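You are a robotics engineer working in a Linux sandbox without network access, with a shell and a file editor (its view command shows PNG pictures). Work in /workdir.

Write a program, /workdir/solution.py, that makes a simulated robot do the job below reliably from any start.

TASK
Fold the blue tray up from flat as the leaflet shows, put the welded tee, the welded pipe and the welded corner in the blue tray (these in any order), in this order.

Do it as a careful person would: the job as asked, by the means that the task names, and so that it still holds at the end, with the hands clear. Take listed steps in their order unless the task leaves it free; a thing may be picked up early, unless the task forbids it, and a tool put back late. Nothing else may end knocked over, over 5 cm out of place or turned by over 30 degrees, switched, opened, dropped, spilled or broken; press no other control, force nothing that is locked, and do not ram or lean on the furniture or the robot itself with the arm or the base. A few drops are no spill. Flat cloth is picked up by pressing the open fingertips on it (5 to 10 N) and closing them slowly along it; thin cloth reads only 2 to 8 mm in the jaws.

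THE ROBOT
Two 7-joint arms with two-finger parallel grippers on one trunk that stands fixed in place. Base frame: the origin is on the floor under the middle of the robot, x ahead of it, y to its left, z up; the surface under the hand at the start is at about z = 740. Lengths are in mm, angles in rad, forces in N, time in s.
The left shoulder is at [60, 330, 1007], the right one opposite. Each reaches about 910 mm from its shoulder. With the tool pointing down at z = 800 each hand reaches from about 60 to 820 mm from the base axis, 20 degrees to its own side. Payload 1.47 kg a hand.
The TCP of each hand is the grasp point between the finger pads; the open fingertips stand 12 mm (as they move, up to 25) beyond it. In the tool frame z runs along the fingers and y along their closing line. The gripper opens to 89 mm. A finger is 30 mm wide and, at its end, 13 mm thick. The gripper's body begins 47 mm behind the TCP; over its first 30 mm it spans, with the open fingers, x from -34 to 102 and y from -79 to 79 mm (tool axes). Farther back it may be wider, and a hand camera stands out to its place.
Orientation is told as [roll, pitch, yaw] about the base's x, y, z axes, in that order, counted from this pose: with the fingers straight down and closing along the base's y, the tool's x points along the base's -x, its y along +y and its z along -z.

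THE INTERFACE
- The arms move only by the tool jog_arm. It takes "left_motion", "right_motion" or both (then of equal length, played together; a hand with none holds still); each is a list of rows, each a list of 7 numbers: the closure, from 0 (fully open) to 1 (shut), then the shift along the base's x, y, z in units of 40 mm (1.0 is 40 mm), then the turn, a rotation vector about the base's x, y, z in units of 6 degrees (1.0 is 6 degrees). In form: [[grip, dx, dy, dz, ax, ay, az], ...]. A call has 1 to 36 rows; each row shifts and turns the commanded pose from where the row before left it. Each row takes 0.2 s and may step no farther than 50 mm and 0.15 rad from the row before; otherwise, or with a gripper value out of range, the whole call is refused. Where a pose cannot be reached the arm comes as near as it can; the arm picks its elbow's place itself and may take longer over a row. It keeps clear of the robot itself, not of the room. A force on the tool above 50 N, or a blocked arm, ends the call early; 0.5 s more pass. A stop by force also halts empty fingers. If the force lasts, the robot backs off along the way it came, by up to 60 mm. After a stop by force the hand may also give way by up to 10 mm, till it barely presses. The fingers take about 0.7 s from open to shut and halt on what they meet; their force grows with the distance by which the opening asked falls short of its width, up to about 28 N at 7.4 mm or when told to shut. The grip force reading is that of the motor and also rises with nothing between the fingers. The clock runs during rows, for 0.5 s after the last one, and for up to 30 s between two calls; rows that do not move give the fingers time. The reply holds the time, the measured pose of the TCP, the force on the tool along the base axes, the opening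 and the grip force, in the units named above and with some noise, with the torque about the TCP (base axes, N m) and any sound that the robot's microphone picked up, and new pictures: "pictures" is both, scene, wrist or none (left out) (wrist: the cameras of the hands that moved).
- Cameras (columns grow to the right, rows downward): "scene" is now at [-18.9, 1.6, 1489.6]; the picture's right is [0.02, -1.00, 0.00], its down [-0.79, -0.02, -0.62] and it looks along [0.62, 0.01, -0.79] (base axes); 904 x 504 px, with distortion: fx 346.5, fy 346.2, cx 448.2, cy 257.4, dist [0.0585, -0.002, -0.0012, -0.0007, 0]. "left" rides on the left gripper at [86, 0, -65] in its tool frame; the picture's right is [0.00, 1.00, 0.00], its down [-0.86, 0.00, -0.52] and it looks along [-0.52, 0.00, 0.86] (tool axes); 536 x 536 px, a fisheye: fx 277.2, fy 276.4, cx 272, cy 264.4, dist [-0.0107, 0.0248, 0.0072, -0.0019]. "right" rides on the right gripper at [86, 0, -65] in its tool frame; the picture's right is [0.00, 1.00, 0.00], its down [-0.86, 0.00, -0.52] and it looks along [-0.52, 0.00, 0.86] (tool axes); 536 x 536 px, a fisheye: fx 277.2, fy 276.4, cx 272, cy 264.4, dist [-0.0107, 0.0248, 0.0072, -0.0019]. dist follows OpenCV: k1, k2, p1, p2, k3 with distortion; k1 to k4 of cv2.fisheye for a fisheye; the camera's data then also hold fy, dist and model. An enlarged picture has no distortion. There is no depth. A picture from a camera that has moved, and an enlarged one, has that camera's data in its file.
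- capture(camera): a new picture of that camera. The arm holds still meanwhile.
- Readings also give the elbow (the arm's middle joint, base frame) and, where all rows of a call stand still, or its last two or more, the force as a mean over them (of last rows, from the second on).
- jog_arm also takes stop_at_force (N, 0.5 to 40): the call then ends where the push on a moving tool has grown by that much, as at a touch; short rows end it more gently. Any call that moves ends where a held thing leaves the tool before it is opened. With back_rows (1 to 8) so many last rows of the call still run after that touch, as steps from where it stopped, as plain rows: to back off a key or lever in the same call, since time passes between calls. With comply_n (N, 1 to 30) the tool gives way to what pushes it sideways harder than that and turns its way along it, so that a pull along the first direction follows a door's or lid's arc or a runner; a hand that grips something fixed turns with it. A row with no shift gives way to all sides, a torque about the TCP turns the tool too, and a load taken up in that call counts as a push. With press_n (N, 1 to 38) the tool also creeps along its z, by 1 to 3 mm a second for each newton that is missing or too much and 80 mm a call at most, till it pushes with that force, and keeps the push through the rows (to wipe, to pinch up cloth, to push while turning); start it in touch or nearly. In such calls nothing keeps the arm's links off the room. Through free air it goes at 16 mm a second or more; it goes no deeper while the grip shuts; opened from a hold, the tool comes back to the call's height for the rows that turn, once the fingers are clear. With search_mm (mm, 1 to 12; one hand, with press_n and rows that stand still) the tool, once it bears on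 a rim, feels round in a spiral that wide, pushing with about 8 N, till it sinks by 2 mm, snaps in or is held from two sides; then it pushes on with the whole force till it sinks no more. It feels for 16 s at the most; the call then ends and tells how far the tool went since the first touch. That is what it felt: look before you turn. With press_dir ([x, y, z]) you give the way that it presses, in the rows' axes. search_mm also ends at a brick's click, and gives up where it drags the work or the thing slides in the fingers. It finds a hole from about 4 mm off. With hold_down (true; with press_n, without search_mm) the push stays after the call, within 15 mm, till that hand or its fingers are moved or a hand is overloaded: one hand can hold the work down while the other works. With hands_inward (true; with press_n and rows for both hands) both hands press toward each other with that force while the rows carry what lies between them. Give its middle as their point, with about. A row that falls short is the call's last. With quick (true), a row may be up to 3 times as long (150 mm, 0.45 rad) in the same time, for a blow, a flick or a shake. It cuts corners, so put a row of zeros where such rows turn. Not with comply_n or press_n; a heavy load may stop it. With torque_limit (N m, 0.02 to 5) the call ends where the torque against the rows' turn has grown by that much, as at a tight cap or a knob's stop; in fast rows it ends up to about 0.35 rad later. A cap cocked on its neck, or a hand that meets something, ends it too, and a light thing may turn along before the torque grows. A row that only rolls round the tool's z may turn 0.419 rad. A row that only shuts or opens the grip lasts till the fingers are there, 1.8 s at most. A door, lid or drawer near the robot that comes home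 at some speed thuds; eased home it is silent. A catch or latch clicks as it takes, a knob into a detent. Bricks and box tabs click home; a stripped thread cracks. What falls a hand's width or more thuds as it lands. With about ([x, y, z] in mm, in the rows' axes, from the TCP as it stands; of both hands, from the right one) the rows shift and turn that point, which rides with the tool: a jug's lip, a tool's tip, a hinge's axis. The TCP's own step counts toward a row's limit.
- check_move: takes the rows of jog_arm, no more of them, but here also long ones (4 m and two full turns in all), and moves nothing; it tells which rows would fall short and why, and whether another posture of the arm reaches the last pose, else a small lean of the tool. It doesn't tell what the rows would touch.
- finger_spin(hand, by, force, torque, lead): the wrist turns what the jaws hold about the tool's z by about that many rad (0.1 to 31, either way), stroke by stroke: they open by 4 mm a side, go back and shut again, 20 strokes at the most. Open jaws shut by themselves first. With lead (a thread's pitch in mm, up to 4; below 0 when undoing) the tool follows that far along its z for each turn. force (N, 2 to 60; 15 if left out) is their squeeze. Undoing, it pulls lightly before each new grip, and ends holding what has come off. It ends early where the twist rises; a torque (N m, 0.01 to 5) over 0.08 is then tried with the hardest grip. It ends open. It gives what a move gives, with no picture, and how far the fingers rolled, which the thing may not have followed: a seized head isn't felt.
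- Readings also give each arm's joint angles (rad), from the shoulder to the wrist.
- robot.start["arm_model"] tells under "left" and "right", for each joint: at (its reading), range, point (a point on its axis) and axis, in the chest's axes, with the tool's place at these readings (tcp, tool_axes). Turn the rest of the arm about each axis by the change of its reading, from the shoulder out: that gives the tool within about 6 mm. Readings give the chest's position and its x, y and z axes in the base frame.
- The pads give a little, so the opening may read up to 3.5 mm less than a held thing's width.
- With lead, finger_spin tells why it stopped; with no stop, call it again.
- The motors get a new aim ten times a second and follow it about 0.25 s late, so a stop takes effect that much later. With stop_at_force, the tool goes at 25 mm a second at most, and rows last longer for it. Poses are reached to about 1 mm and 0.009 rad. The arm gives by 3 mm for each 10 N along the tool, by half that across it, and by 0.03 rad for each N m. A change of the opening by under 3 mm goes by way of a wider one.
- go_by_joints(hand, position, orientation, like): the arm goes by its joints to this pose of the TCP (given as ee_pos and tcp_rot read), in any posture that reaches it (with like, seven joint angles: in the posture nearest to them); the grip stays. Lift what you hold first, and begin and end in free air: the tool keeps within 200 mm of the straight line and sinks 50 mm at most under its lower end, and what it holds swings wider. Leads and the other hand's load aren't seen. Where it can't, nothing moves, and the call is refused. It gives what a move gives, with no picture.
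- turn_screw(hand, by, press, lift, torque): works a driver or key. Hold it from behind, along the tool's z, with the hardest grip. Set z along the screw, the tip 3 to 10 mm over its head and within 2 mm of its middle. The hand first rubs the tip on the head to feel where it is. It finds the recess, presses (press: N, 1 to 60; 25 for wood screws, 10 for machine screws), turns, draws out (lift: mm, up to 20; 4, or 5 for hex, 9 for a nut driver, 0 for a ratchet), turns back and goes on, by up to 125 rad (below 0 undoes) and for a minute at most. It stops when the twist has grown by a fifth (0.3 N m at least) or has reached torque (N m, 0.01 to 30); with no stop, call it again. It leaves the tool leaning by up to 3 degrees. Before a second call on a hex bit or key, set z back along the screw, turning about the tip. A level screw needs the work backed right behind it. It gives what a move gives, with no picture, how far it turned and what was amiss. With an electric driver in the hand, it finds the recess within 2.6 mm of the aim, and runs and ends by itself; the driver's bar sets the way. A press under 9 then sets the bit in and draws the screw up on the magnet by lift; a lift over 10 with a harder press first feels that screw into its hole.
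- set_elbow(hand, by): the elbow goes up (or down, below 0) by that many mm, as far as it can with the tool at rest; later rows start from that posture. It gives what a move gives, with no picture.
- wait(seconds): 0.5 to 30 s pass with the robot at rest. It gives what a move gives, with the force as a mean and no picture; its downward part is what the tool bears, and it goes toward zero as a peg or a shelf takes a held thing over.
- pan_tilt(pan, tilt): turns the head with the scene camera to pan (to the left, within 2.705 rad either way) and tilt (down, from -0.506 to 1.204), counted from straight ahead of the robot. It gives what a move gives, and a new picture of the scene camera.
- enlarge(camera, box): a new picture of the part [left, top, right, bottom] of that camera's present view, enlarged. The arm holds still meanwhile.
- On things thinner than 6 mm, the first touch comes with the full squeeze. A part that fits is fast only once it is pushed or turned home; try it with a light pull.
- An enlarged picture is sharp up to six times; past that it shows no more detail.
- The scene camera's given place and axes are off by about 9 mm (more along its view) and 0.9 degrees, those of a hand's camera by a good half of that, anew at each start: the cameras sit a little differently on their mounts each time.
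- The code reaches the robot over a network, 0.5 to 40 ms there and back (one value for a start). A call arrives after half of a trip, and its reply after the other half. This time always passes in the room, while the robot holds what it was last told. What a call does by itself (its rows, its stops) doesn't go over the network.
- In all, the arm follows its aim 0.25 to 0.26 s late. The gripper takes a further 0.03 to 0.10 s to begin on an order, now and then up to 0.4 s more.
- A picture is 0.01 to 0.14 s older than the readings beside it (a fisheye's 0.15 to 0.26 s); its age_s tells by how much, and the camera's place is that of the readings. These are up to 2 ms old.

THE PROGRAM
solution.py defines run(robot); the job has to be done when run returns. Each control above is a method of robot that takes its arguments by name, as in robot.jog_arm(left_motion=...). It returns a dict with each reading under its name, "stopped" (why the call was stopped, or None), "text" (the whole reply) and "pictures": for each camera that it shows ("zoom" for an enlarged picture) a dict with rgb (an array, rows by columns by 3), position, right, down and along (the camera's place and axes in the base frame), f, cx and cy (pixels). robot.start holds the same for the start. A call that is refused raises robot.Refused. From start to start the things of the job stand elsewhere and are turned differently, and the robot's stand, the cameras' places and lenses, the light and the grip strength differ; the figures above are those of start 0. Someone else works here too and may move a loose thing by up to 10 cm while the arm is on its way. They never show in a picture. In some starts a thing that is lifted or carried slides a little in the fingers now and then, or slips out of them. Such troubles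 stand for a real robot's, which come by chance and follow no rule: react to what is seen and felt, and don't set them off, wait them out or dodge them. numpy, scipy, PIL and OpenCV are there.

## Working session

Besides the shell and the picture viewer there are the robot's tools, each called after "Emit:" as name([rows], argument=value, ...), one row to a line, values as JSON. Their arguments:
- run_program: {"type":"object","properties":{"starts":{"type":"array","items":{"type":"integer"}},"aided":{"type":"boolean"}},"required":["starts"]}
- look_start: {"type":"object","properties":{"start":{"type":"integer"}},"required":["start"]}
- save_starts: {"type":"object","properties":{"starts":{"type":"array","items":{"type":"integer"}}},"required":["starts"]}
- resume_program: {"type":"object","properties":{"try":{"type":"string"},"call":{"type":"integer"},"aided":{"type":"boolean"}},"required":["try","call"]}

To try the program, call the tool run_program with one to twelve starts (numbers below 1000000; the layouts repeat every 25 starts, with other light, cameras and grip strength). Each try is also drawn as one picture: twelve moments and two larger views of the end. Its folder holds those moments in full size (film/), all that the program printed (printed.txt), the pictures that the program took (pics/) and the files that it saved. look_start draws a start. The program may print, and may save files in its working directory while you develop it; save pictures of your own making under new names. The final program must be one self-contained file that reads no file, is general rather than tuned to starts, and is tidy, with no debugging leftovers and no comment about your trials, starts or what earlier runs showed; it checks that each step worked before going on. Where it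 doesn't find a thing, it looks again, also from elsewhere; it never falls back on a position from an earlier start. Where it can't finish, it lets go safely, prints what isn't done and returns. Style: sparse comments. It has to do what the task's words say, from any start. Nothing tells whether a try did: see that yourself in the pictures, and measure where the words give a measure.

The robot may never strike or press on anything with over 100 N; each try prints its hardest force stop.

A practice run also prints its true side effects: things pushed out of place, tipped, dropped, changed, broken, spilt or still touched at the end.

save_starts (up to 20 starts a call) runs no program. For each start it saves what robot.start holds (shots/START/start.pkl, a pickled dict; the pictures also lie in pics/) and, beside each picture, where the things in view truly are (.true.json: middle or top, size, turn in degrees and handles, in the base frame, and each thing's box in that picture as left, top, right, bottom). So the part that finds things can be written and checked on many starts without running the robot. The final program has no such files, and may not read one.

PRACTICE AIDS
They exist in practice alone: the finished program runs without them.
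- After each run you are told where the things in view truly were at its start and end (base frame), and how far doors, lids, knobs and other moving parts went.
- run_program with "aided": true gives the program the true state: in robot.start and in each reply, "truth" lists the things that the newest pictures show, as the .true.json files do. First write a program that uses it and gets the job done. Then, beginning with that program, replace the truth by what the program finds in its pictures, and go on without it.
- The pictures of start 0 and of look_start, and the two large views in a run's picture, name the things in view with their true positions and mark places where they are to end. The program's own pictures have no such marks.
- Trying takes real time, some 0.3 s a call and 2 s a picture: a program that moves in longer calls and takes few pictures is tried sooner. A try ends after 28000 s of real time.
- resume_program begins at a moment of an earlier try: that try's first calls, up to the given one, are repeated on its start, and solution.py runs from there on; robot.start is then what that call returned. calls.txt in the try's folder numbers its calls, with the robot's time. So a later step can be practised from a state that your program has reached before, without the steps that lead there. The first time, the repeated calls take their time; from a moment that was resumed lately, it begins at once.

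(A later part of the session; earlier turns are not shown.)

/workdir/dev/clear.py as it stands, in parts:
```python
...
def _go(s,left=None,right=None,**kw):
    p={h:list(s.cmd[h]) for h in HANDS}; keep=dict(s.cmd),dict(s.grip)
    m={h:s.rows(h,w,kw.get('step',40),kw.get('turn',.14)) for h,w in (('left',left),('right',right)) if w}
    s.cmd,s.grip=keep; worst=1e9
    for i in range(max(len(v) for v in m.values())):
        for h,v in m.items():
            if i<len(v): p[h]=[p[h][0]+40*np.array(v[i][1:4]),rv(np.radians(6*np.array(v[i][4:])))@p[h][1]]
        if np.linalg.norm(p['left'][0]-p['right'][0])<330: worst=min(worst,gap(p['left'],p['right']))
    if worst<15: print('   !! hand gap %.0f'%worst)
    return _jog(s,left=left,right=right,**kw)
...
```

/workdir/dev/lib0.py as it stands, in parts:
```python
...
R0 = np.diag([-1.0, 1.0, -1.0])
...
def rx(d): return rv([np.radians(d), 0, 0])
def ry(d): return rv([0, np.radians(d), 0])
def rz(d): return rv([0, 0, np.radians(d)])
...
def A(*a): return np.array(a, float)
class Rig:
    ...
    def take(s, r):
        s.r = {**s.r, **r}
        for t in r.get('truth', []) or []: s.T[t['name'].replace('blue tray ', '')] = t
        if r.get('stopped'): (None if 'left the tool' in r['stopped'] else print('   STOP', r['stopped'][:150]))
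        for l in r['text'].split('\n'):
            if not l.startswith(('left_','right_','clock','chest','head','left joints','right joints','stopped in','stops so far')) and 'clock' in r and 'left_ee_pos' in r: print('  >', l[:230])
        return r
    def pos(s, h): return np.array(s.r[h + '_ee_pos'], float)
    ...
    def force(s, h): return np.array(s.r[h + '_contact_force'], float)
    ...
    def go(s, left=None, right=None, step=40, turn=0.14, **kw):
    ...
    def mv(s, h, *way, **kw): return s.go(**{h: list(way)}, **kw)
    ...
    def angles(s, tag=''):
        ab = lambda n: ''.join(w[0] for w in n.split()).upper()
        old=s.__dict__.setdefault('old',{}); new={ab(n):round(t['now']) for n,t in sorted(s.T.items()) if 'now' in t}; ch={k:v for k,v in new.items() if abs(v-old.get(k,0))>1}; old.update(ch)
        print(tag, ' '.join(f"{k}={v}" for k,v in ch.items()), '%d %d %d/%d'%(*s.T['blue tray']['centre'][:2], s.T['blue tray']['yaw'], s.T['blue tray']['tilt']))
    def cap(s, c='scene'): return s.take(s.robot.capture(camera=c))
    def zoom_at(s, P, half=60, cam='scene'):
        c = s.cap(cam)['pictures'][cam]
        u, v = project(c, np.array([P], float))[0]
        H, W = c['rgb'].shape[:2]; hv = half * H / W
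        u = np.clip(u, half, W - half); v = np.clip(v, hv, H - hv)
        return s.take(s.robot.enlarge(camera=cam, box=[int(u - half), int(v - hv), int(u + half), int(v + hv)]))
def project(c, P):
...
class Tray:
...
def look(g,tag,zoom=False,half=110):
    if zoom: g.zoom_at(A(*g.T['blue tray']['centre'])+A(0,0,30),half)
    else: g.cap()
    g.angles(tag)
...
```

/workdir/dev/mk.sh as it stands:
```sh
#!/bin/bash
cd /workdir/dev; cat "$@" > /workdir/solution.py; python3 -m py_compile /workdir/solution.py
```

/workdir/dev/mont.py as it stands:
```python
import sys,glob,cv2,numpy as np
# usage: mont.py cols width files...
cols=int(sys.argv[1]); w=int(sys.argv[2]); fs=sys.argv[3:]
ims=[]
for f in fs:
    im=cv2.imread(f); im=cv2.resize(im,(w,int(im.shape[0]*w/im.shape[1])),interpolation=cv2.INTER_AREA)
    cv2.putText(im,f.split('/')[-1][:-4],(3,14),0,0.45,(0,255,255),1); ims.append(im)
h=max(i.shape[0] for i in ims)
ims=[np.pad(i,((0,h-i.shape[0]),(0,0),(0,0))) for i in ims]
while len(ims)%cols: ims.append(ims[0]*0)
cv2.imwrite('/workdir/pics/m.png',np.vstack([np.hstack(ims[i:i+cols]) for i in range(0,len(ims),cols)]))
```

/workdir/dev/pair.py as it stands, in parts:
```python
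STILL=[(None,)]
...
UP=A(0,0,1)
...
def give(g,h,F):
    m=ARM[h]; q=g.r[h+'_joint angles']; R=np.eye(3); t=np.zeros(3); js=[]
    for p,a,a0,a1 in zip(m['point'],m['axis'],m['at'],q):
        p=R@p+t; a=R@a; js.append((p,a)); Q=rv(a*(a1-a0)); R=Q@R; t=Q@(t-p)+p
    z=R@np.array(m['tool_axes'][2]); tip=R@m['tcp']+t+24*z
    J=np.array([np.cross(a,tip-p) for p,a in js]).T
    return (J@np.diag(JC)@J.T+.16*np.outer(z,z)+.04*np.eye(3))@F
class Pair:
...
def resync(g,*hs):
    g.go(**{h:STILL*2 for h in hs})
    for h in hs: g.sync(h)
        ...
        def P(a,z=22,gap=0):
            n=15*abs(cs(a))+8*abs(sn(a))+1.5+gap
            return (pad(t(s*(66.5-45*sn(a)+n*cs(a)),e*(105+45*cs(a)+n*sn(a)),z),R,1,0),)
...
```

View /workdir/runs/038_start8/film.png

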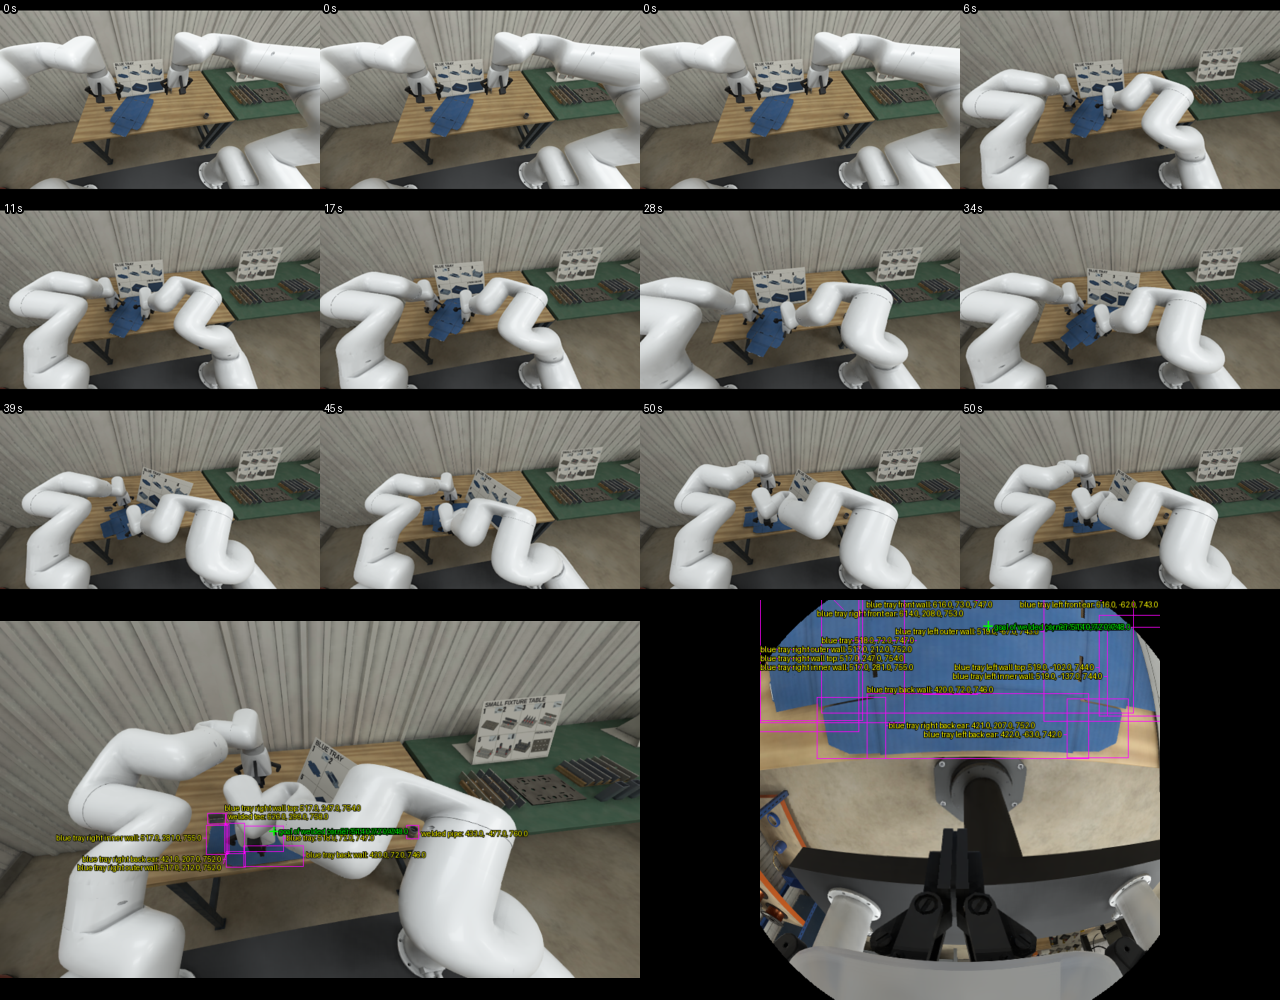

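```bash
cd /workdir; ls runs/038_start8/film runs/038_start0/film; ls runs/038_start8/pics | grep scene | grep png; f=(runs/038_start8/film/*.png); g=(runs/038_start0/film/*.png); python3 dev/mont.py 2 800 ${f[0]} ${f[7]} ${f[9]} ${f[11]} ${g[0]} ${g[11]}
```

```text
runs/038_start0/film:
00_0s.png
01_0s.png
02_0s.png
03_0s.png
04_6s.png
05_11s.png
06_17s.png
07_24s.png
08_29s.png
09_29s.png
10_30s.png
11_30s.png

runs/038_start8/film:
00_0s.png
01_0s.png
02_0s.png
03_6s.png
04_11s.png
05_17s.png
06_28s.png
07_34s.png
08_39s.png
09_45s.png
10_50s.png
11_50s.png
000_scene.png
001_scene.png
002_scene.png
066_scene.png
```

View /workdir/pics/m.png

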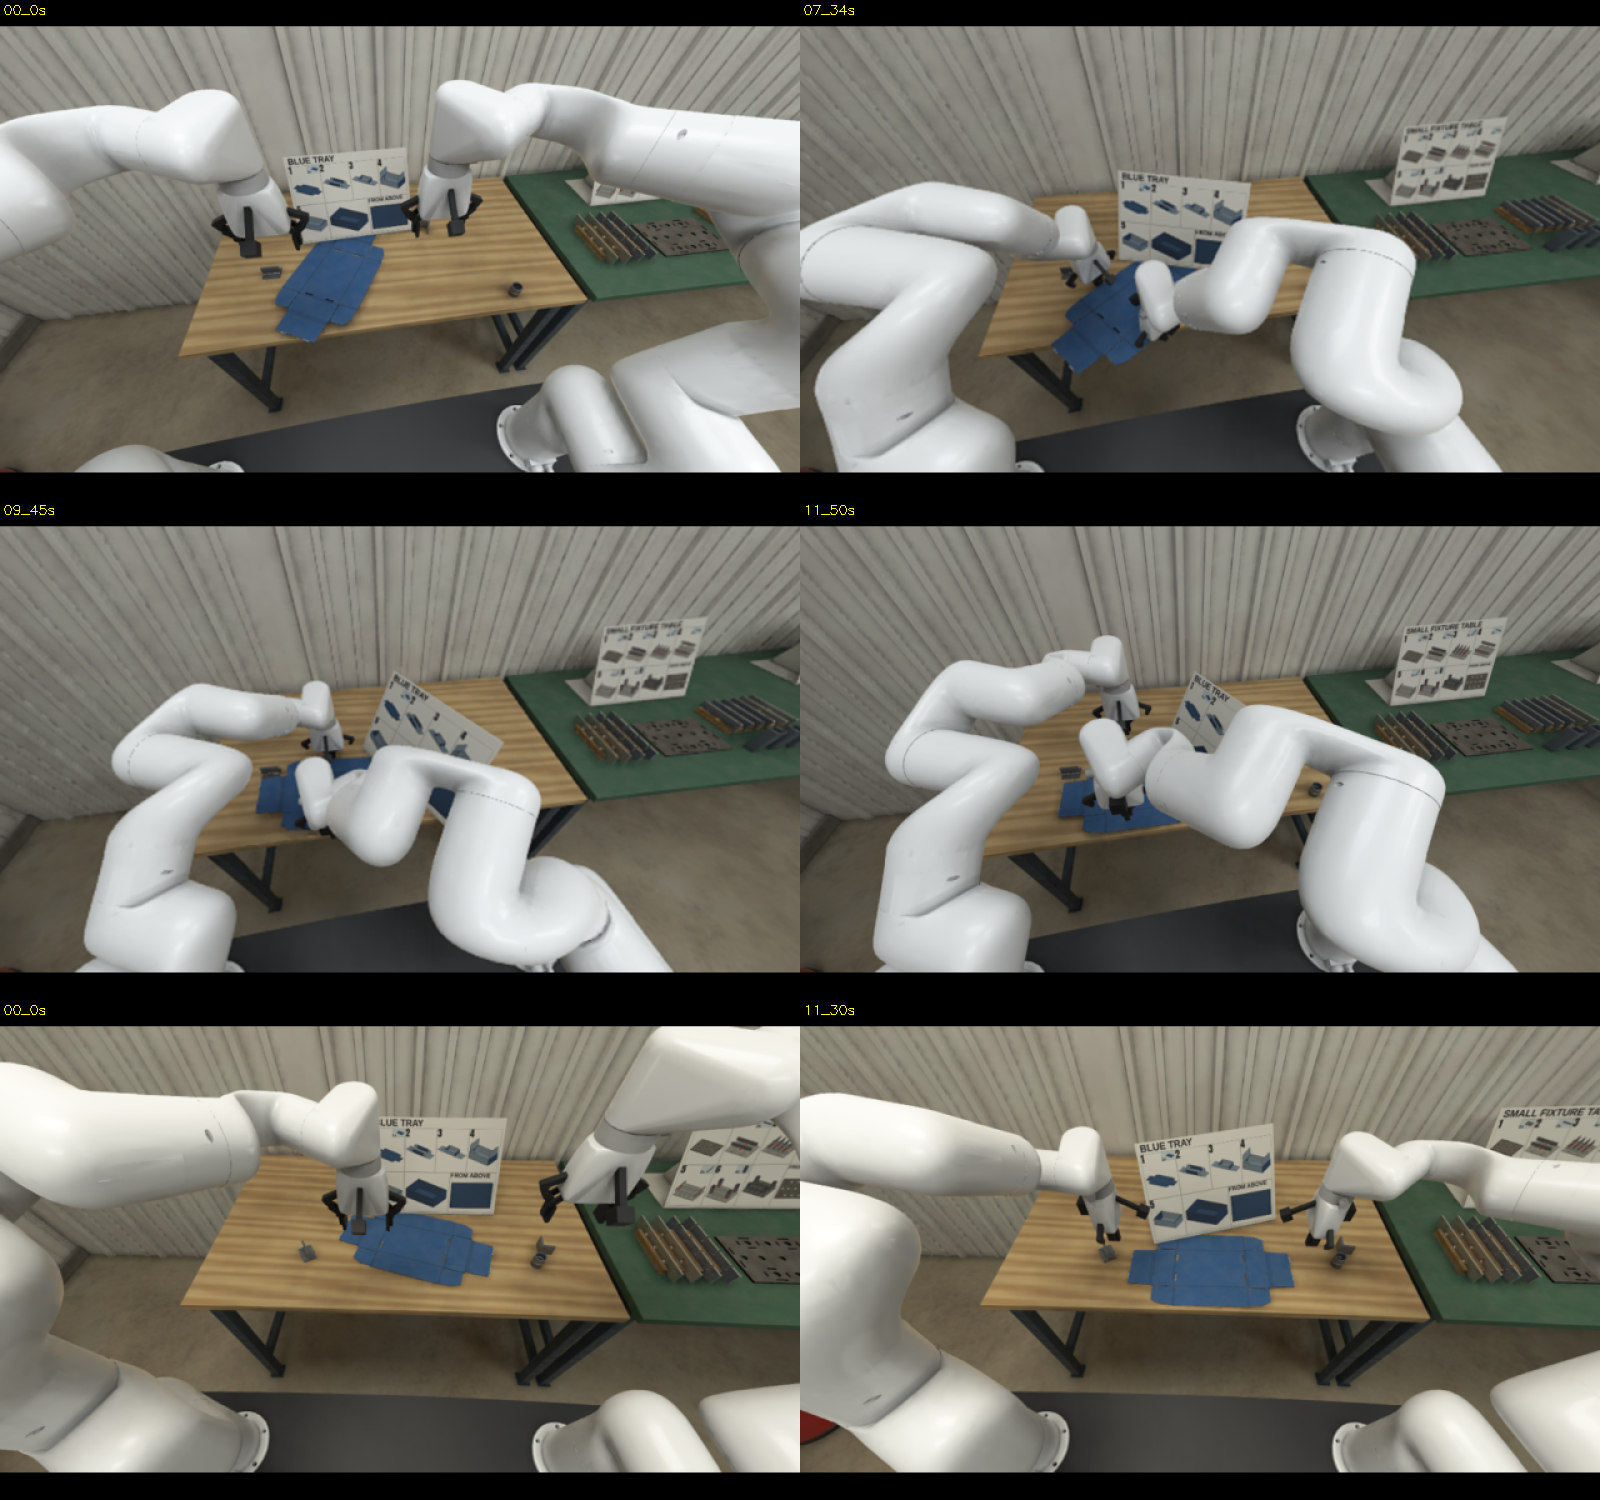

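```bash
cd /workdir; cat > dev/e18.py <<'E'
def run(robot):
    g = Rig(robot); g.cap(); t=Tray(g)
    g.go(right=[(A(400,-420,1000),)], left=[(A(600,330,900),rz(-35)@R0)])
    g.mv('left',(A(720,330,850),rz(-80)@ry(-25)@R0)); g.cap('left')
    g.mv('left',(A(740,330,790),rz(-85)@ry(-35)@R0)); c=g.cap('left')['pictures']['left']
    u,v=project(c,A(770,170,760)[None])[0]; g.take(robot.enlarge(camera='left',box=[int(u-90),int(v-90),int(u+90),int(v+90)]))
    g.mv('left',(A(600,430,950),R0))
    g.zoom_at(A(740,0,800),110)
E
dev/mk.sh lib0.py clear.py pair.py ends.py e18.py
```

```text
(no output)
```

Emit:
run_program(starts=[33], aided=true)

```text
start 33: the program ran to its end; ended at 7 s after 10 calls; force stops 0; side effects: none; picture: runs/039_start33/film.png
truly, at the start (base frame, mm): blue tray middle [591.0, 92.0, 747.0], turned 152.0 degrees; welded tee middle [625.0, 297.0, 758.0], turned -92.0 degrees; blue tray inside top [589.0, 89.0, 748.0], turned 152.0 degrees; welded pipe middle [433.0, -477.0, 760.0], turned 106.0 degrees; welded corner middle [765.0, -255.0, 758.0], turned 69.0 degrees; blue tray right inner wall middle [405.0, 189.0, 753.0], turned to -0.0 degrees (shut 90.0, open 0.0); blue tray right wall top middle [436.0, 173.0, 753.0], turned to -0.1 degrees (shut 90.0, open 0.0); blue tray right back ear middle [426.0, 69.0, 751.0], turned to 0.1 degrees (shut 90.0, open 0.0); blue tray right outer wall middle [467.0, 157.0, 752.0], turned to -0.5 degrees (shut 90.0, open 0.0); blue tray right front ear middle [516.0, 241.0, 752.0], turned to -0.2 degrees (shut 90.0, open 0.0); blue tray back wall middle [545.0, 5.0, 746.0], turned to 0.6 degrees (shut 90.0, open 0.0); blue tray front wall middle [636.0, 179.0, 747.0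], turned to -1.6 degrees (shut 90.0, open 0.0); blue tray left back ear middle [665.0, -56.0, 742.0], turned to 1.8 degrees (shut 90.0, open 0.0)
truly, at the end (base frame, mm): blue tray middle [584.0, 91.0, 747.0], turned 152.0 degrees; welded tee middle [625.0, 297.0, 758.0], turned -92.0 degrees; blue tray inside top [582.0, 88.0, 748.0], turned 152.0 degrees; welded pipe middle [433.0, -477.0, 760.0], turned 106.0 degrees; welded corner middle [765.0, -255.0, 758.0], turned 69.0 degrees; blue tray right front ear middle [510.0, 240.0, 752.0], turned to -0.2 degrees (shut 90.0, open 0.0); blue tray front wall middle [630.0, 178.0, 747.0], turned to -1.8 degrees (shut 90.0, open 0.0); blue tray right outer wall middle [460.0, 156.0, 752.0], turned to -0.4 degrees (shut 90.0, open 0.0); blue tray right wall top middle [429.0, 173.0, 753.0], turned to -0.2 degrees (shut 90.0, open 0.0); blue tray right inner wall middle [399.0, 189.0, 754.0], turned to -0.0 degrees (shut 90.0, open 0.0); blue tray left front ear middle [748.0, 114.0, 743.0], turned to 2.6 degrees (shut 90.0, open 0.0); blue tray right back ear middle [420.0, 68.0, 751.0], turned to 0.1 degrees (shut 90.0, open 0.0)
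truly, parts that move: blue tray right inner wall turns from 90 (shut) to 0 (open) degrees: -0 at the start, -0 to -0 on the way, -0 at the end; blue tray right wall top turns from 90 (shut) to 0 (open) degrees: -0.1 at the start, -0.2 to -0.1 on the way, -0.2 at the end; blue tray right back ear turns from 90 (shut) to 0 (open) degrees: 0.1 at the start, 0.1 to 0.1 on the way, 0.1 at the end; blue tray right outer wall turns from 90 (shut) to 0 (open) degrees: -0.5 at the start, -0.7 to -0.3 on the way, -0.4 at the end; blue tray right front ear turns from 90 (shut) to 0 (open) degrees: -0.2 at the start, -0.2 to -0.2 on the way, -0.2 at the end; blue tray back wall turns from 90 (shut) to 0 (open) degrees: 0.6 at the start, 0.5 to 0.6 on the way, 0.5 at the end; blue tray front wall turns from 90 (shut) to 0 (open) degrees: -1.6 at the start, -1.8 to -1.3 on the way, -1.8 at the end; blue tray left back ear turns from 90 (shut) to 0 (open) degrees: 1.8 at the start, 1.8 to 1.8 on the way, 1.8 at the end
  > left hand out of reach, approached as far as the arm can: row 1 (row 1: joint 7 at its end (1 is at the shoulder); short by 9.0 mm and 0.07 rad)
  > left hand out of reach, approached as far as the arm can: row 1 (row 1: joint 7 at its end (1 is at the shoulder); short by 21.0 mm and 0.122 rad)
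```

```bash
cd /workdir; ls runs/039_start33/pics/*.png; python3 dev/mont.py 2 750 $(ls runs/039_start33/pics/*.png | grep -v -e 000_ -e scene | tail -4)
```

```text
runs/039_start33/pics/000_left.png
runs/039_start33/pics/000_right.png
runs/039_start33/pics/000_scene.png
runs/039_start33/pics/001_scene.png
runs/039_start33/pics/004_left.png
runs/039_start33/pics/007_left.png
runs/039_start33/pics/008_zoom.png
runs/039_start33/pics/010_scene.png
runs/039_start33/pics/011_zoom.png
```

View /workdir/pics/m.png

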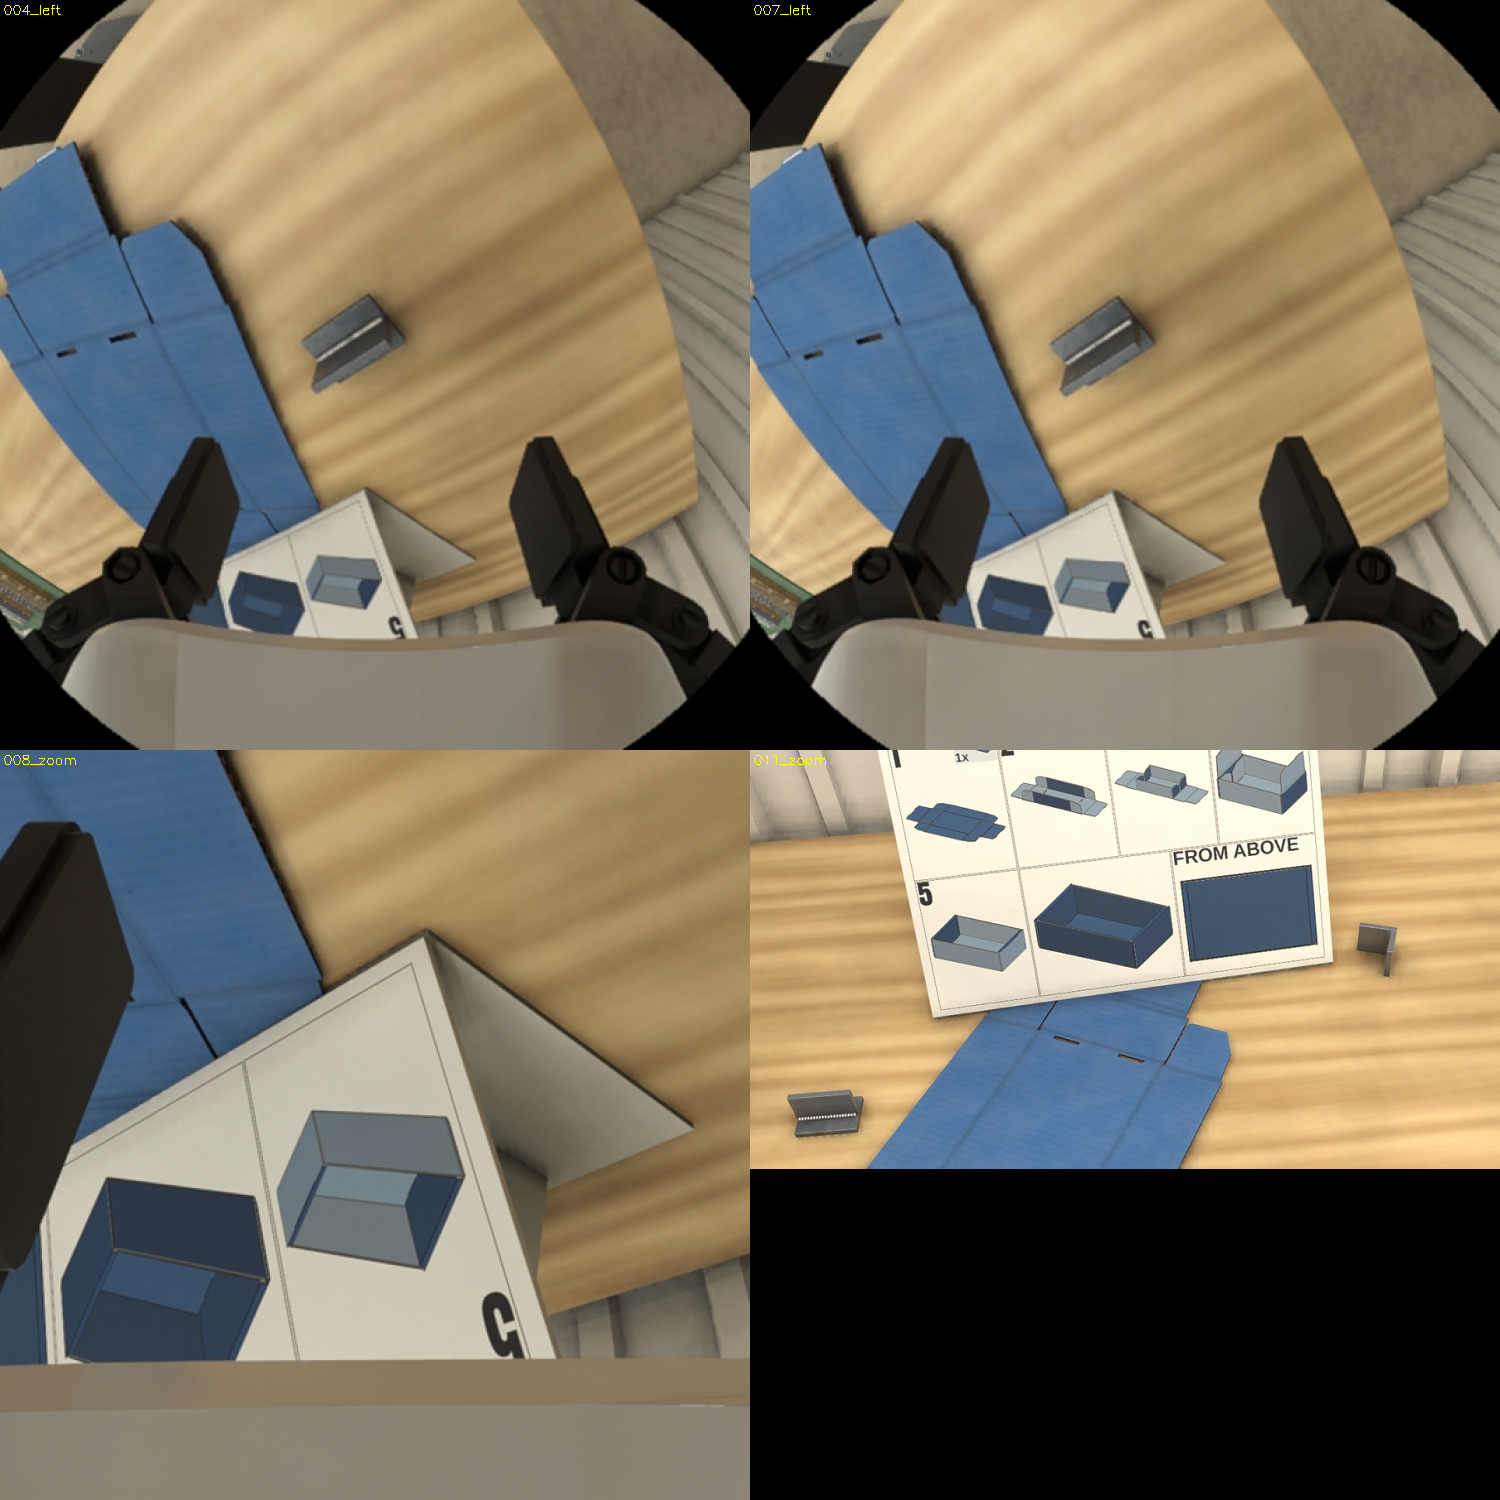

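```bash
cd /workdir; cat > dev/e19.py <<'E'
def run(robot):
    g = Rig(robot); g.cap(); t=Tray(g); y=t.c[1]-30 if t.c[1]>0 else 90
    R=rx(20)@R0; P=lambda z: t(0,0,z)-R@A(0,0,24.5)
    g.go(left=[(A(600,250,900),)])
    g.mv('right',(P(130),R,1)); g.mv('right',(P(20),)); resync(g,'right')
    g.mv('right',(P(3),),(P(3)-give(g,'right',UP*25),),*STILL*3,step=4); look(g,f'pin {g.force("right")}')
    R=ry(-25)@R0; Q=lambda x,z: (A(x,y+20,740+z)-R@A(-15,0,12.4),R,0)
    g.mv('left',Q(715,120),Q(715,25)); resync(g,'left')
    for x in range(725,860,8):
        r=g.mv('left',Q(x,25),*STILL*2,step=4); g.cap('left'); g.cap('right'); g.angles(f'{x} {g.pos("left")} {g.force("left")} {g.force("right")}')
        if r['stopped'] or np.linalg.norm(g.force('left'))>35: break
    g.mv('left',Q(x-30,25),Q(x-50,150)); g.mv('right',(P(10),),step=5); g.mv('right',(P(150),)); g.go(left=[(A(400,420,1000),R0)],right=[(A(400,-420,1000),R0)]); look(g,'end',1,130)
E
dev/mk.sh lib0.py clear.py pair.py ends.py e19.py
```

```text
(no output)
```

Emit:
run_program(starts=[8], aided=true)

```text
start 8: the program ran to its end; ended at 32 s after 33 calls; force stops 4, the hardest at 50 N; side effects: tray does not stay where it was left; picture: runs/040_start8/film.png
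truly, at the start (base frame, mm): blue tray middle [591.0, 93.0, 747.0], turned 152.0 degrees; welded tee middle [625.0, 297.0, 758.0], turned -92.0 degrees; blue tray inside top [589.0, 89.0, 748.0], turned 152.0 degrees; welded pipe middle [433.0, -477.0, 760.0], turned 106.0 degrees; welded corner middle [765.0, -255.0, 758.0], turned 69.0 degrees; blue tray right wall top middle [436.0, 174.0, 753.0], turned to -0.1 degrees (shut 90.0, open 0.0); blue tray right inner wall middle [406.0, 190.0, 754.0], turned to -0.0 degrees (shut 90.0, open 0.0); blue tray right outer wall middle [467.0, 157.0, 752.0], turned to -0.5 degrees (shut 90.0, open 0.0); blue tray right back ear middle [426.0, 69.0, 751.0], turned to 0.1 degrees (shut 90.0, open 0.0); blue tray right front ear middle [516.0, 241.0, 752.0], turned to -0.2 degrees (shut 90.0, open 0.0); blue tray back wall middle [545.0, 6.0, 746.0], turned to 0.5 degrees (shut 90.0, open 0.0); blue tray front wall middle [636.0, 180.0, 747.0], turned to -1.7 degrees (shut 90.0, open 0.0); blue tray left back ear middle [665.0, -56.0, 742.0], turned to 2.0 degrees (shut 90.0, open 0.0)
truly, at the end (base frame, mm): blue tray middle [582.0, 88.0, 747.0], turned 155.0 degrees; welded tee middle [625.0, 297.0, 758.0], turned -92.0 degrees; blue tray inside top [580.0, 85.0, 748.0], turned 155.0 degrees; welded pipe middle [433.0, -477.0, 760.0], turned 106.0 degrees; welded corner middle [765.0, -255.0, 758.0], turned 69.0 degrees; blue tray right front ear middle [501.0, 233.0, 752.0], turned to -0.2 degrees (shut 90.0, open 0.0); blue tray right inner wall middle [393.0, 177.0, 753.0], turned to -0.0 degrees (shut 90.0, open 0.0); blue tray right wall top middle [424.0, 162.0, 753.0], turned to -0.2 degrees (shut 90.0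, open 0.0); blue tray right outer wall middle [455.0, 147.0, 752.0], turned to -0.6 degrees (shut 90.0, open 0.0); blue tray front wall middle [623.0, 177.0, 747.0], turned to -1.5 degrees (shut 90.0, open 0.0)
truly, parts that move: blue tray right wall top turns from 90 (shut) to 0 (open) degrees: -0.1 at the start, -0.3 to -0.1 on the way, -0.2 at the end; blue tray right inner wall turns from 90 (shut) to 0 (open) degrees: -0 at the start, -0 to -0 on the way, -0 at the end; blue tray right outer wall turns from 90 (shut) to 0 (open) degrees: -0.5 at the start, -0.9 to 0.2 on the way, -0.6 at the end; blue tray right back ear turns from 90 (shut) to 0 (open) degrees: 0.1 at the start, 0.1 to 0.4 on the way, 0.2 at the end; blue tray right front ear turns from 90 (shut) to 0 (open) degrees: -0.2 at the start, -0.3 to -0.2 on the way, -0.2 at the end; blue tray back wall turns from 90 (shut) to 0 (open) degrees: 0.5 at the start, 0.5 to 1 on the way, 0.6 at the end; blue tray front wall turns from 90 (shut) to 0 (open) degrees: -1.7 at the start, -1.7 to -1.2 on the way, -1.5 at the end; blue tray left back ear turns from 90 (shut) to 0 (open) degrees: 2 at the start, 0.1 to 2 on the way, 2 at the end
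from after the stop); the commanded pose is now the m
pin [ 0.6 -0.7  1.7]  581 90 153/1
   !! hand gap 0
  > left hand out of reach, approached as far as the arm can: row 5 (row 5: the arm would meet the other arm; short by 31.0 mm and 0.07 rad)
   !! hand gap 0
   !! hand gap 0
  > left hand out of reach, approached as far as the arm can: row 2 (row 2: the arm would meet the other arm; short by 4.0 mm and 0.0 rad)
725 [679.6 110.9 866.8] [-0.8  0.4  0. ] [ -5.7 -10.4  25. ] FW=-2 580 93 153/1
   !! hand gap 0
  > left hand out of reach, approached as far as the arm can: row 1 (row 1: the arm would meet the other arm; short by 4.0 mm and 0.0 rad)
733 [679.8 110.9 866.9] [ 1.  -0.2 -0.6] [ 1.5 -0.2  1.8]  580 93 153/1
   !! hand gap 0
  > left hand out of reach, approached as far as the arm can: row 1 (row 1: the arm would meet the other arm; short by 4.0 mm and 0.0 rad)
741 [679.7 110.9 866.9] [ 0.  -0.5  0.7] [-0.5 -2.1  5.7]  580 93 153/1
   !! hand gap 0
  > left hand out of reach, approached as far as the arm can: row 1 (row 1: the arm would meet the other arm; short by 4.0 mm and 0.0 rad)
749 [679.7 110.9 866.9] [-0.1 -0.6  0.5] [1.  0.8 2.7]  580 94 153/1
   !! hand gap 0
  > left hand out of reach, approached as far as the arm can: row 1 (row 1: the arm would meet the other arm; short by 4.0 mm and 0.0 rad)
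757 [679.6 110.9 867. ] [-0.8  1.1 -0.2] [ 1.1 -1.2  3.3]  581 94 153/1
   !! hand gap 0
   STOP stopped in row 21 (left hand): the force on the tool passed its limit at 50 N (the readings are from after the stop) (hand on the other arm); the comm
  > left hand out of reach, approached as far as the arm can: row 21 (row 21: the arm would meet the other arm; short by 4.0 mm and 0.0 rad)
765 [713.3  96.5 824. ] [0.1 2.8 3.3] [-5.7 -9.3 20.2]  588 90 155/1
   !! hand gap 0
   STOP stopped in row 2 (left hand): the force on the tool passed its limit at 50 N (the readings are from after the stop) (hand on the other arm); the comma
  > left hand out of reach, approached as far as the arm can: row 2 (row 2: the arm would meet the other arm; short by 23.0 mm and 0.035 rad)
   !! hand gap 0
   !! hand gap 0
   STOP stopped in row 3 (right hand): the force on the tool passed its limit at 50 N (the readings are from after the stop); the commanded pose is now the me
  > right hand out of reach, approached as far as the arm can: row 2 (row 2: the arm would meet the other arm; short by 20.0 mm and 0.0 rad)
   !! hand gap 14
end LBE=2 LFE=3 LOW=3 582 88 155/2
```

```bash
cd /workdir; head -8 runs/040_start8/printed.txt | cut -c1-260; head -20 runs/040_start8/calls.txt | cut -c1-200; cat dev/kin.py dev/arms.py | cut -c1-200
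```

```text
   STOP stopped in row 13 (right hand): the force on the tool passed its limit at 50 N (the readings are from after the stop); the commanded pose is now the m
pin [ 0.6 -0.7  1.7]  581 90 153/1
   !! hand gap 0
  > left hand out of reach, approached as far as the arm can: row 5 (row 5: the arm would meet the other arm; short by 31.0 mm and 0.07 rad)
   !! hand gap 0
   !! hand gap 0
  > left hand out of reach, approached as far as the arm can: row 2 (row 2: the arm would meet the other arm; short by 4.0 mm and 0.0 rad)
725 [679.6 110.9 866.8] [-0.8  0.4  0. ] [ -5.7 -10.4  25. ] FW=-2 580 93 153/1
1 0.1 s capture
2 2.8 s jog_arm
3 5.3 s jog_arm
4 6.6 s jog_arm
5 7.6 s jog_arm
6 10.7 s jog_arm
7 10.7 s capture
8 13.2 s jog_arm
9 14.1 s jog_arm
10 15.1 s jog_arm
11 15.1 s capture
12 15.2 s capture
13 16.0 s jog_arm
14 16.0 s capture
15 16.0 s capture
16 16.8 s jog_arm
17 16.9 s capture
18 16.9 s capture
19 17.7 s jog_arm
20 17.7 s capture
import numpy as np, pickle, sys
from scipy.spatial.transform import Rotation as Rot
np.set_printoptions(precision=3,suppress=True,linewidth=200)
def fk(m,q,cp,ca):
    ca=np.array(ca,float).T
    P=np.array(m['point'],float); Ax=np.array(m['axis'],float); R=np.eye(3); t=np.zeros(3); ps=[];ax=[]
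    for i in range(7):
        p=R@P[i]+t; a=R@Ax[i]; a/=np.linalg.norm(a); ps.append(p); ax.append(a)
        Q=Rot.from_rotvec(a*(q[i]-m['at'][i])).as_matrix(); R=Q@R; t=Q@(t-p)+p
    tcp=R@np.array(m['tcp'])+t; ps=np.array(ps)@ca.T+cp; ax=np.array(ax)@ca.T; tcp=ca@tcp+cp
    J=np.vstack([np.cross(ax,tcp-ps).T/1000,ax.T])
    return tcp,ca@R@np.array(m['tool_axes']).T,J,ps
if __name__=='__main__':
    X=[];Y=[];D=[]
    for f in sys.argv[1:]:
        L,am,cp,ca=pickle.load(open(f,'rb'))
        for e in L:
            tcp,R,J,ps=fk(am[e['h']],e['q'],np.array(cp),ca)
            d=e['pos']-e['cmd'][0]; w=np.r_[e['F'],e['T']]
            a=Rot.from_matrix(e['rot']@e['cmd'][1].T).as_rotvec()
            if np.linalg.norm(e['F'])>4 and e['t']>9 and np.linalg.norm(d)<1.3*np.linalg.norm(e['F']):
                tau=J.T@w; z=e['rot'][:,2]
                cols=[np.r_[J[:3,i]*tau[i]*1000,J[3:,i]*tau[i]*100] for i in range(7)]
                cols+=[np.r_[z*(z@e['F']),0,0,0],np.r_[e['F']-z*(z@e['F']),0,0,0],np.r_[0,0,0,e['T']*100]]
                X.append(np.array(cols).T); Y.append(np.r_[d,a*100]); D.append((e['h'],e['F'],e['T'],tcp-e['pos']))
    from scipy.optimize import nnls
    k,_=nnls(np.vstack(X),np.hstack(Y)); print(k*1000)
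    for x,y,d in list(zip(X,Y,D))[::3]: print(d[0][0],d[1].round(1),d[2].round(2),'d',y.round(1),'res',(y-x@k).round(1),'fk',d[3].round(1))
import sys,pickle,numpy as np
sys.path.insert(0,'dev')
from kin import fk
np.set_printoptions(precision=0,suppress=True,linewidth=200)
def seg(a,b,c,d):
    s=np.linspace(0,1,30)[:,None]; P=a+(b-a)*s; Q=c+(d-c)*s
    return np.linalg.norm(P[:,None]-Q[None],axis=2).min()
L,am,cp,ca=pickle.load(open(sys.argv[1],'rb')); cur={}
t0,t1=float(sys.argv[2]),float(sys.argv[3])
for e in L:
    tcp,R,J,ps=fk(am[e['h']],e['q'],np.array(cp),ca); cur[e['h']]=(np.vstack([ps[[1,3,4,6]],tcp]),e['q'])
    if len(cur)==2 and t0<e['t']<t1:
        l,r=cur['left'][0],cur['right'][0]
        d=[(seg(l[i],l[i+1],r[j],r[j+1]),i,j) for i in range(4) for j in range(4)]
        print('%.0f'%e['t'],e['h'][0],'%.0f %d %d'%min(d),'L',l[1],l[2],l[4],'R',r[1],r[2],r[4],np.round(e['q'],1).tolist())
```

```bash
cd /workdir; sed -i "s/    if worst<15: print('   !! hand gap %.0f'%worst)/    if worst<15: print('   !! hand gap %.0f'%worst)\n    if worst<3: raise RuntimeError('hands would meet')/" dev/clear.py; cat > dev/e20.py <<'E'
def topview(c,name,x0=930,x1=330,y0=420,y1=-420,k=1.2):
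    X,Y=np.meshgrid(np.arange(x0,x1,-k),np.arange(y0,y1,-k),indexing='ij'); uv=project(c,np.c_[X.ravel(),Y.ravel(),np.full(X.size,742)]).astype('f4').reshape(*X.shape,2)
    im=cv2.remap(c['rgb'],uv[...,0],uv[...,1],cv2.INTER_CUBIC)
    for x in range(400,900,50): cv2.line(im,(0,int((x0-x)/k)),(2000,int((x0-x)/k)),(255,255,0),1); cv2.putText(im,str(x),(2,int((x0-x)/k)),0,.4,(255,255,0))
    cv2.imwrite(name,im[...,::-1])
def run(robot):
    g = Rig(robot)
    g.go(left=[(A(400,450,1000),R0)],right=[(A(400,-450,1000),R0)]); g.take(robot.pan_tilt(pan=0,tilt=.9))
    for i in range(3):
        c=g.zoom_at(A(620,0,740),200)['pictures']['zoom']; g.angles(i); topview(c,f'top{i}.png')
        if i<2: robot.wait(seconds=30)
E
dev/mk.sh lib0.py clear.py pair.py ends.py e20.py
```

```text
(no output)
```

Emit:
run_program(starts=[8,3], aided=true)

```text
start 8: the program ran to its end; ended at 66 s after 10 calls; force stops 0; side effects: none; picture: runs/041_start8/film.png
truly, at the start (base frame, mm): blue tray middle [591.0, 93.0, 747.0], turned 152.0 degrees; welded tee middle [625.0, 297.0, 758.0], turned -92.0 degrees; blue tray inside top [589.0, 89.0, 748.0], turned 152.0 degrees; welded pipe middle [433.0, -477.0, 760.0], turned 106.0 degrees; welded corner middle [765.0, -255.0, 758.0], turned 69.0 degrees; blue tray right wall top middle [436.0, 174.0, 753.0], turned to -0.1 degrees (shut 90.0, open 0.0); blue tray right inner wall middle [406.0, 190.0, 754.0], turned to -0.0 degrees (shut 90.0, open 0.0); blue tray right outer wall middle [467.0, 157.0, 752.0], turned to -0.5 degrees (shut 90.0, open 0.0); blue tray right back ear middle [426.0, 69.0, 751.0], turned to 0.1 degrees (shut 90.0, open 0.0); blue tray right front ear middle [516.0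, 241.0, 752.0], turned to -0.2 degrees (shut 90.0, open 0.0); blue tray back wall middle [545.0, 6.0, 746.0], turned to 0.5 degrees (shut 90.0, open 0.0); blue tray front wall middle [636.0, 180.0, 747.0], turned to -1.7 degrees (shut 90.0, open 0.0); blue tray left back ear middle [665.0, -56.0, 742.0], turned to 2.0 degrees (shut 90.0, open 0.0)
truly, at the end (base frame, mm): blue tray middle [524.0, 81.0, 745.0], turned 152.0 degrees; welded tee middle [625.0, 297.0, 758.0], turned -92.0 degrees; blue tray inside top [523.0, 77.0, 747.0], turned 152.0 degrees; welded pipe middle [433.0, -477.0, 760.0], turned 106.0 degrees; welded corner middle [765.0, -255.0, 758.0], turned 69.0 degrees; blue tray right front ear middle [450.0, 229.0, 749.0], turned to -0.2 degrees (shut 90.0, open 0.0); blue tray right inner wall middle [339.0, 178.0, 750.0], turned to -0.0 degrees (shut 90.0, open 0.0); blue tray right wall top middle [369.0, 162.0, 749.0], turned to -0.2 degrees (shut 90.0, open 0.0); blue tray right outer wall middle [400.0, 146.0, 749.0], turned to -0.6 degrees (shut 90.0, open 0.0); blue tray front wall middle [570.0, 168.0, 745.0], turned to -1.7 degrees (shut 90.0, open 0.0)
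truly, parts that move: blue tray right wall top turns from 90 (shut) to 0 (open) degrees: -0.1 at the start, -0.2 to -0.1 on the way, -0.2 at the end; blue tray right inner wall turns from 90 (shut) to 0 (open) degrees: -0 at the start, -0 to -0 on the way, -0 at the end; blue tray right outer wall turns from 90 (shut) to 0 (open) degrees: -0.5 at the start, -0.8 to -0.5 on the way, -0.6 at the end; blue tray right back ear turns from 90 (shut) to 0 (open) degrees: 0.1 at the start, 0.1 to 0.1 on the way, 0.1 at the end; blue tray right front ear turns from 90 (shut) to 0 (open) degrees: -0.2 at the start, -0.2 to -0.2 on the way, -0.2 at the end; blue tray back wall turns from 90 (shut) to 0 (open) degrees: 0.5 at the start, 0.5 to 0.5 on the way, 0.5 at the end; blue tray front wall turns from 90 (shut) to 0 (open) degrees: -1.7 at the start, -1.8 to -1.4 on the way, -1.7 at the end; blue tray left back ear turns from 90 (shut) to 0 (open) degrees: 2 at the start, 2 to 2 on the way, 2 at the end
0 FW=-2 LBE=2 586 93 152/2
1  555 86 152/2
2  524 81 152/2

start 3: the program ran to its end; ended at 66 s after 10 calls; force stops 0; side effects: none; picture: runs/041_start3/film.png
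truly, at the start (base frame, mm): blue tray middle [519.0, -134.0, 742.0], turned -4.0 degrees; welded tee middle [482.0, 81.0, 758.0], turned -62.0 degrees; blue tray inside top [520.0, -130.0, 743.0], turned -4.0 degrees; welded pipe middle [589.0, -378.0, 760.0], turned -43.0 degrees; welded corner middle [481.0, -468.0, 758.0], turned -128.0 degrees; blue tray left back ear middle [391.0, -28.0, 742.0], turned to 0.1 degrees (shut 90.0, open 0.0); blue tray back wall middle [526.0, -36.0, 741.0], turned to -0.0 degrees (shut 90.0, open 0.0); blue tray left outer wall middle [380.0, -124.0, 741.0], turned to -0.2 degrees (shut 90.0, open 0.0); blue tray left wall top middle [345.0, -122.0, 741.0], turned to -0.1 degrees (shut 90.0, open 0.0); blue tray right back ear middle [660.0, -47.0, 742.0], turned to 0.7 degrees (shut 90.0, open 0.0); blue tray left inner wall middle [311.0, -119.0, 741.0], turned to -0.1 degrees (shut 90.0, open 0.0); blue tray left front ear middle [378.0, -221.0, 742.0], turned to -0.1 degrees (shut 90.0, open 0.0); blue tray right outer wall middle [659.0, -144.0, 743.0], turned to 1.9 degrees (shut 90.0, open 0.0); blue tray front wall middle [513.0, -232.0, 742.0], turned to 0.1 degrees (shut 90.0, open 0.0); blue tray right wall top middle [694.0, -146.0, 744.0], turned to 0.1 degrees (shut 90.0, open 0.0); leaflet middle [792.0, -156.0, 873.0], turned -94.0 degrees
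truly, at the end (base frame, mm): blue tray middle [519.0, -134.0, 742.0], turned -4.0 degrees; welded tee middle [482.0, 81.0, 758.0], turned -62.0 degrees; blue tray inside top [520.0, -130.0, 743.0], turned -4.0 degrees; welded pipe middle [589.0, -378.0, 760.0], turned -43.0 degrees; welded corner middle [481.0, -468.0, 758.0], turned -128.0 degrees; blue tray left front ear middle [378.0, -221.0, 742.0], turned to 0.0 degrees (shut 90.0, open 0.0); blue tray front wall middle [513.0, -232.0, 742.0], turned to 0.1 degrees (shut 90.0, open 0.0); blue tray right front ear middle [647.0, -240.0, 741.0], turned to 0.1 degrees (shut 90.0, open 0.0); blue tray left outer wall middle [380.0, -124.0, 742.0], turned to -0.2 degrees (shut 90.0, open 0.0); blue tray left wall top middle [345.0, -121.0, 741.0], turned to -0.1 degrees (shut 90.0, open 0.0); blue tray left inner wall middle [311.0, -119.0, 741.0], turned to -0.1 degrees (shut 90.0, open 0.0)
truly, parts that move: blue tray left back ear turns from 90 (shut) to 0 (open) degrees: 0.1 at the start, 0.1 to 0.1 on the way, 0.1 at the end; blue tray back wall turns from 90 (shut) to 0 (open) degrees: -0 at the start, -0 to -0 on the way, -0 at the end; blue tray left outer wall turns from 90 (shut) to 0 (open) degrees: -0.2 at the start, -0.2 to -0.1 on the way, -0.2 at the end; blue tray left wall top turns from 90 (shut) to 0 (open) degrees: -0.1 at the start, -0.1 to -0.1 on the way, -0.1 at the end; blue tray right back ear turns from 90 (shut) to 0 (open) degrees: 0.7 at the start, 0.7 to 0.7 on the way, 0.7 at the end; blue tray left inner wall turns from 90 (shut) to 0 (open) degrees: -0.1 at the start, -0.1 to -0.1 on the way, -0.1 at the end; blue tray left front ear turns from 90 (shut) to 0 (open) degrees: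 -0.1 at the start, -0.1 to -0 on the way, 0 at the end; blue tray right outer wall turns from 90 (shut) to 0 (open) degrees: 1.9 at the start, 1.9 to 1.9 on the way, 1.9 at the end
0 ROW=2 519 -134 -4/0
1  519 -134 -4/0
2  519 -134 -4/0
```

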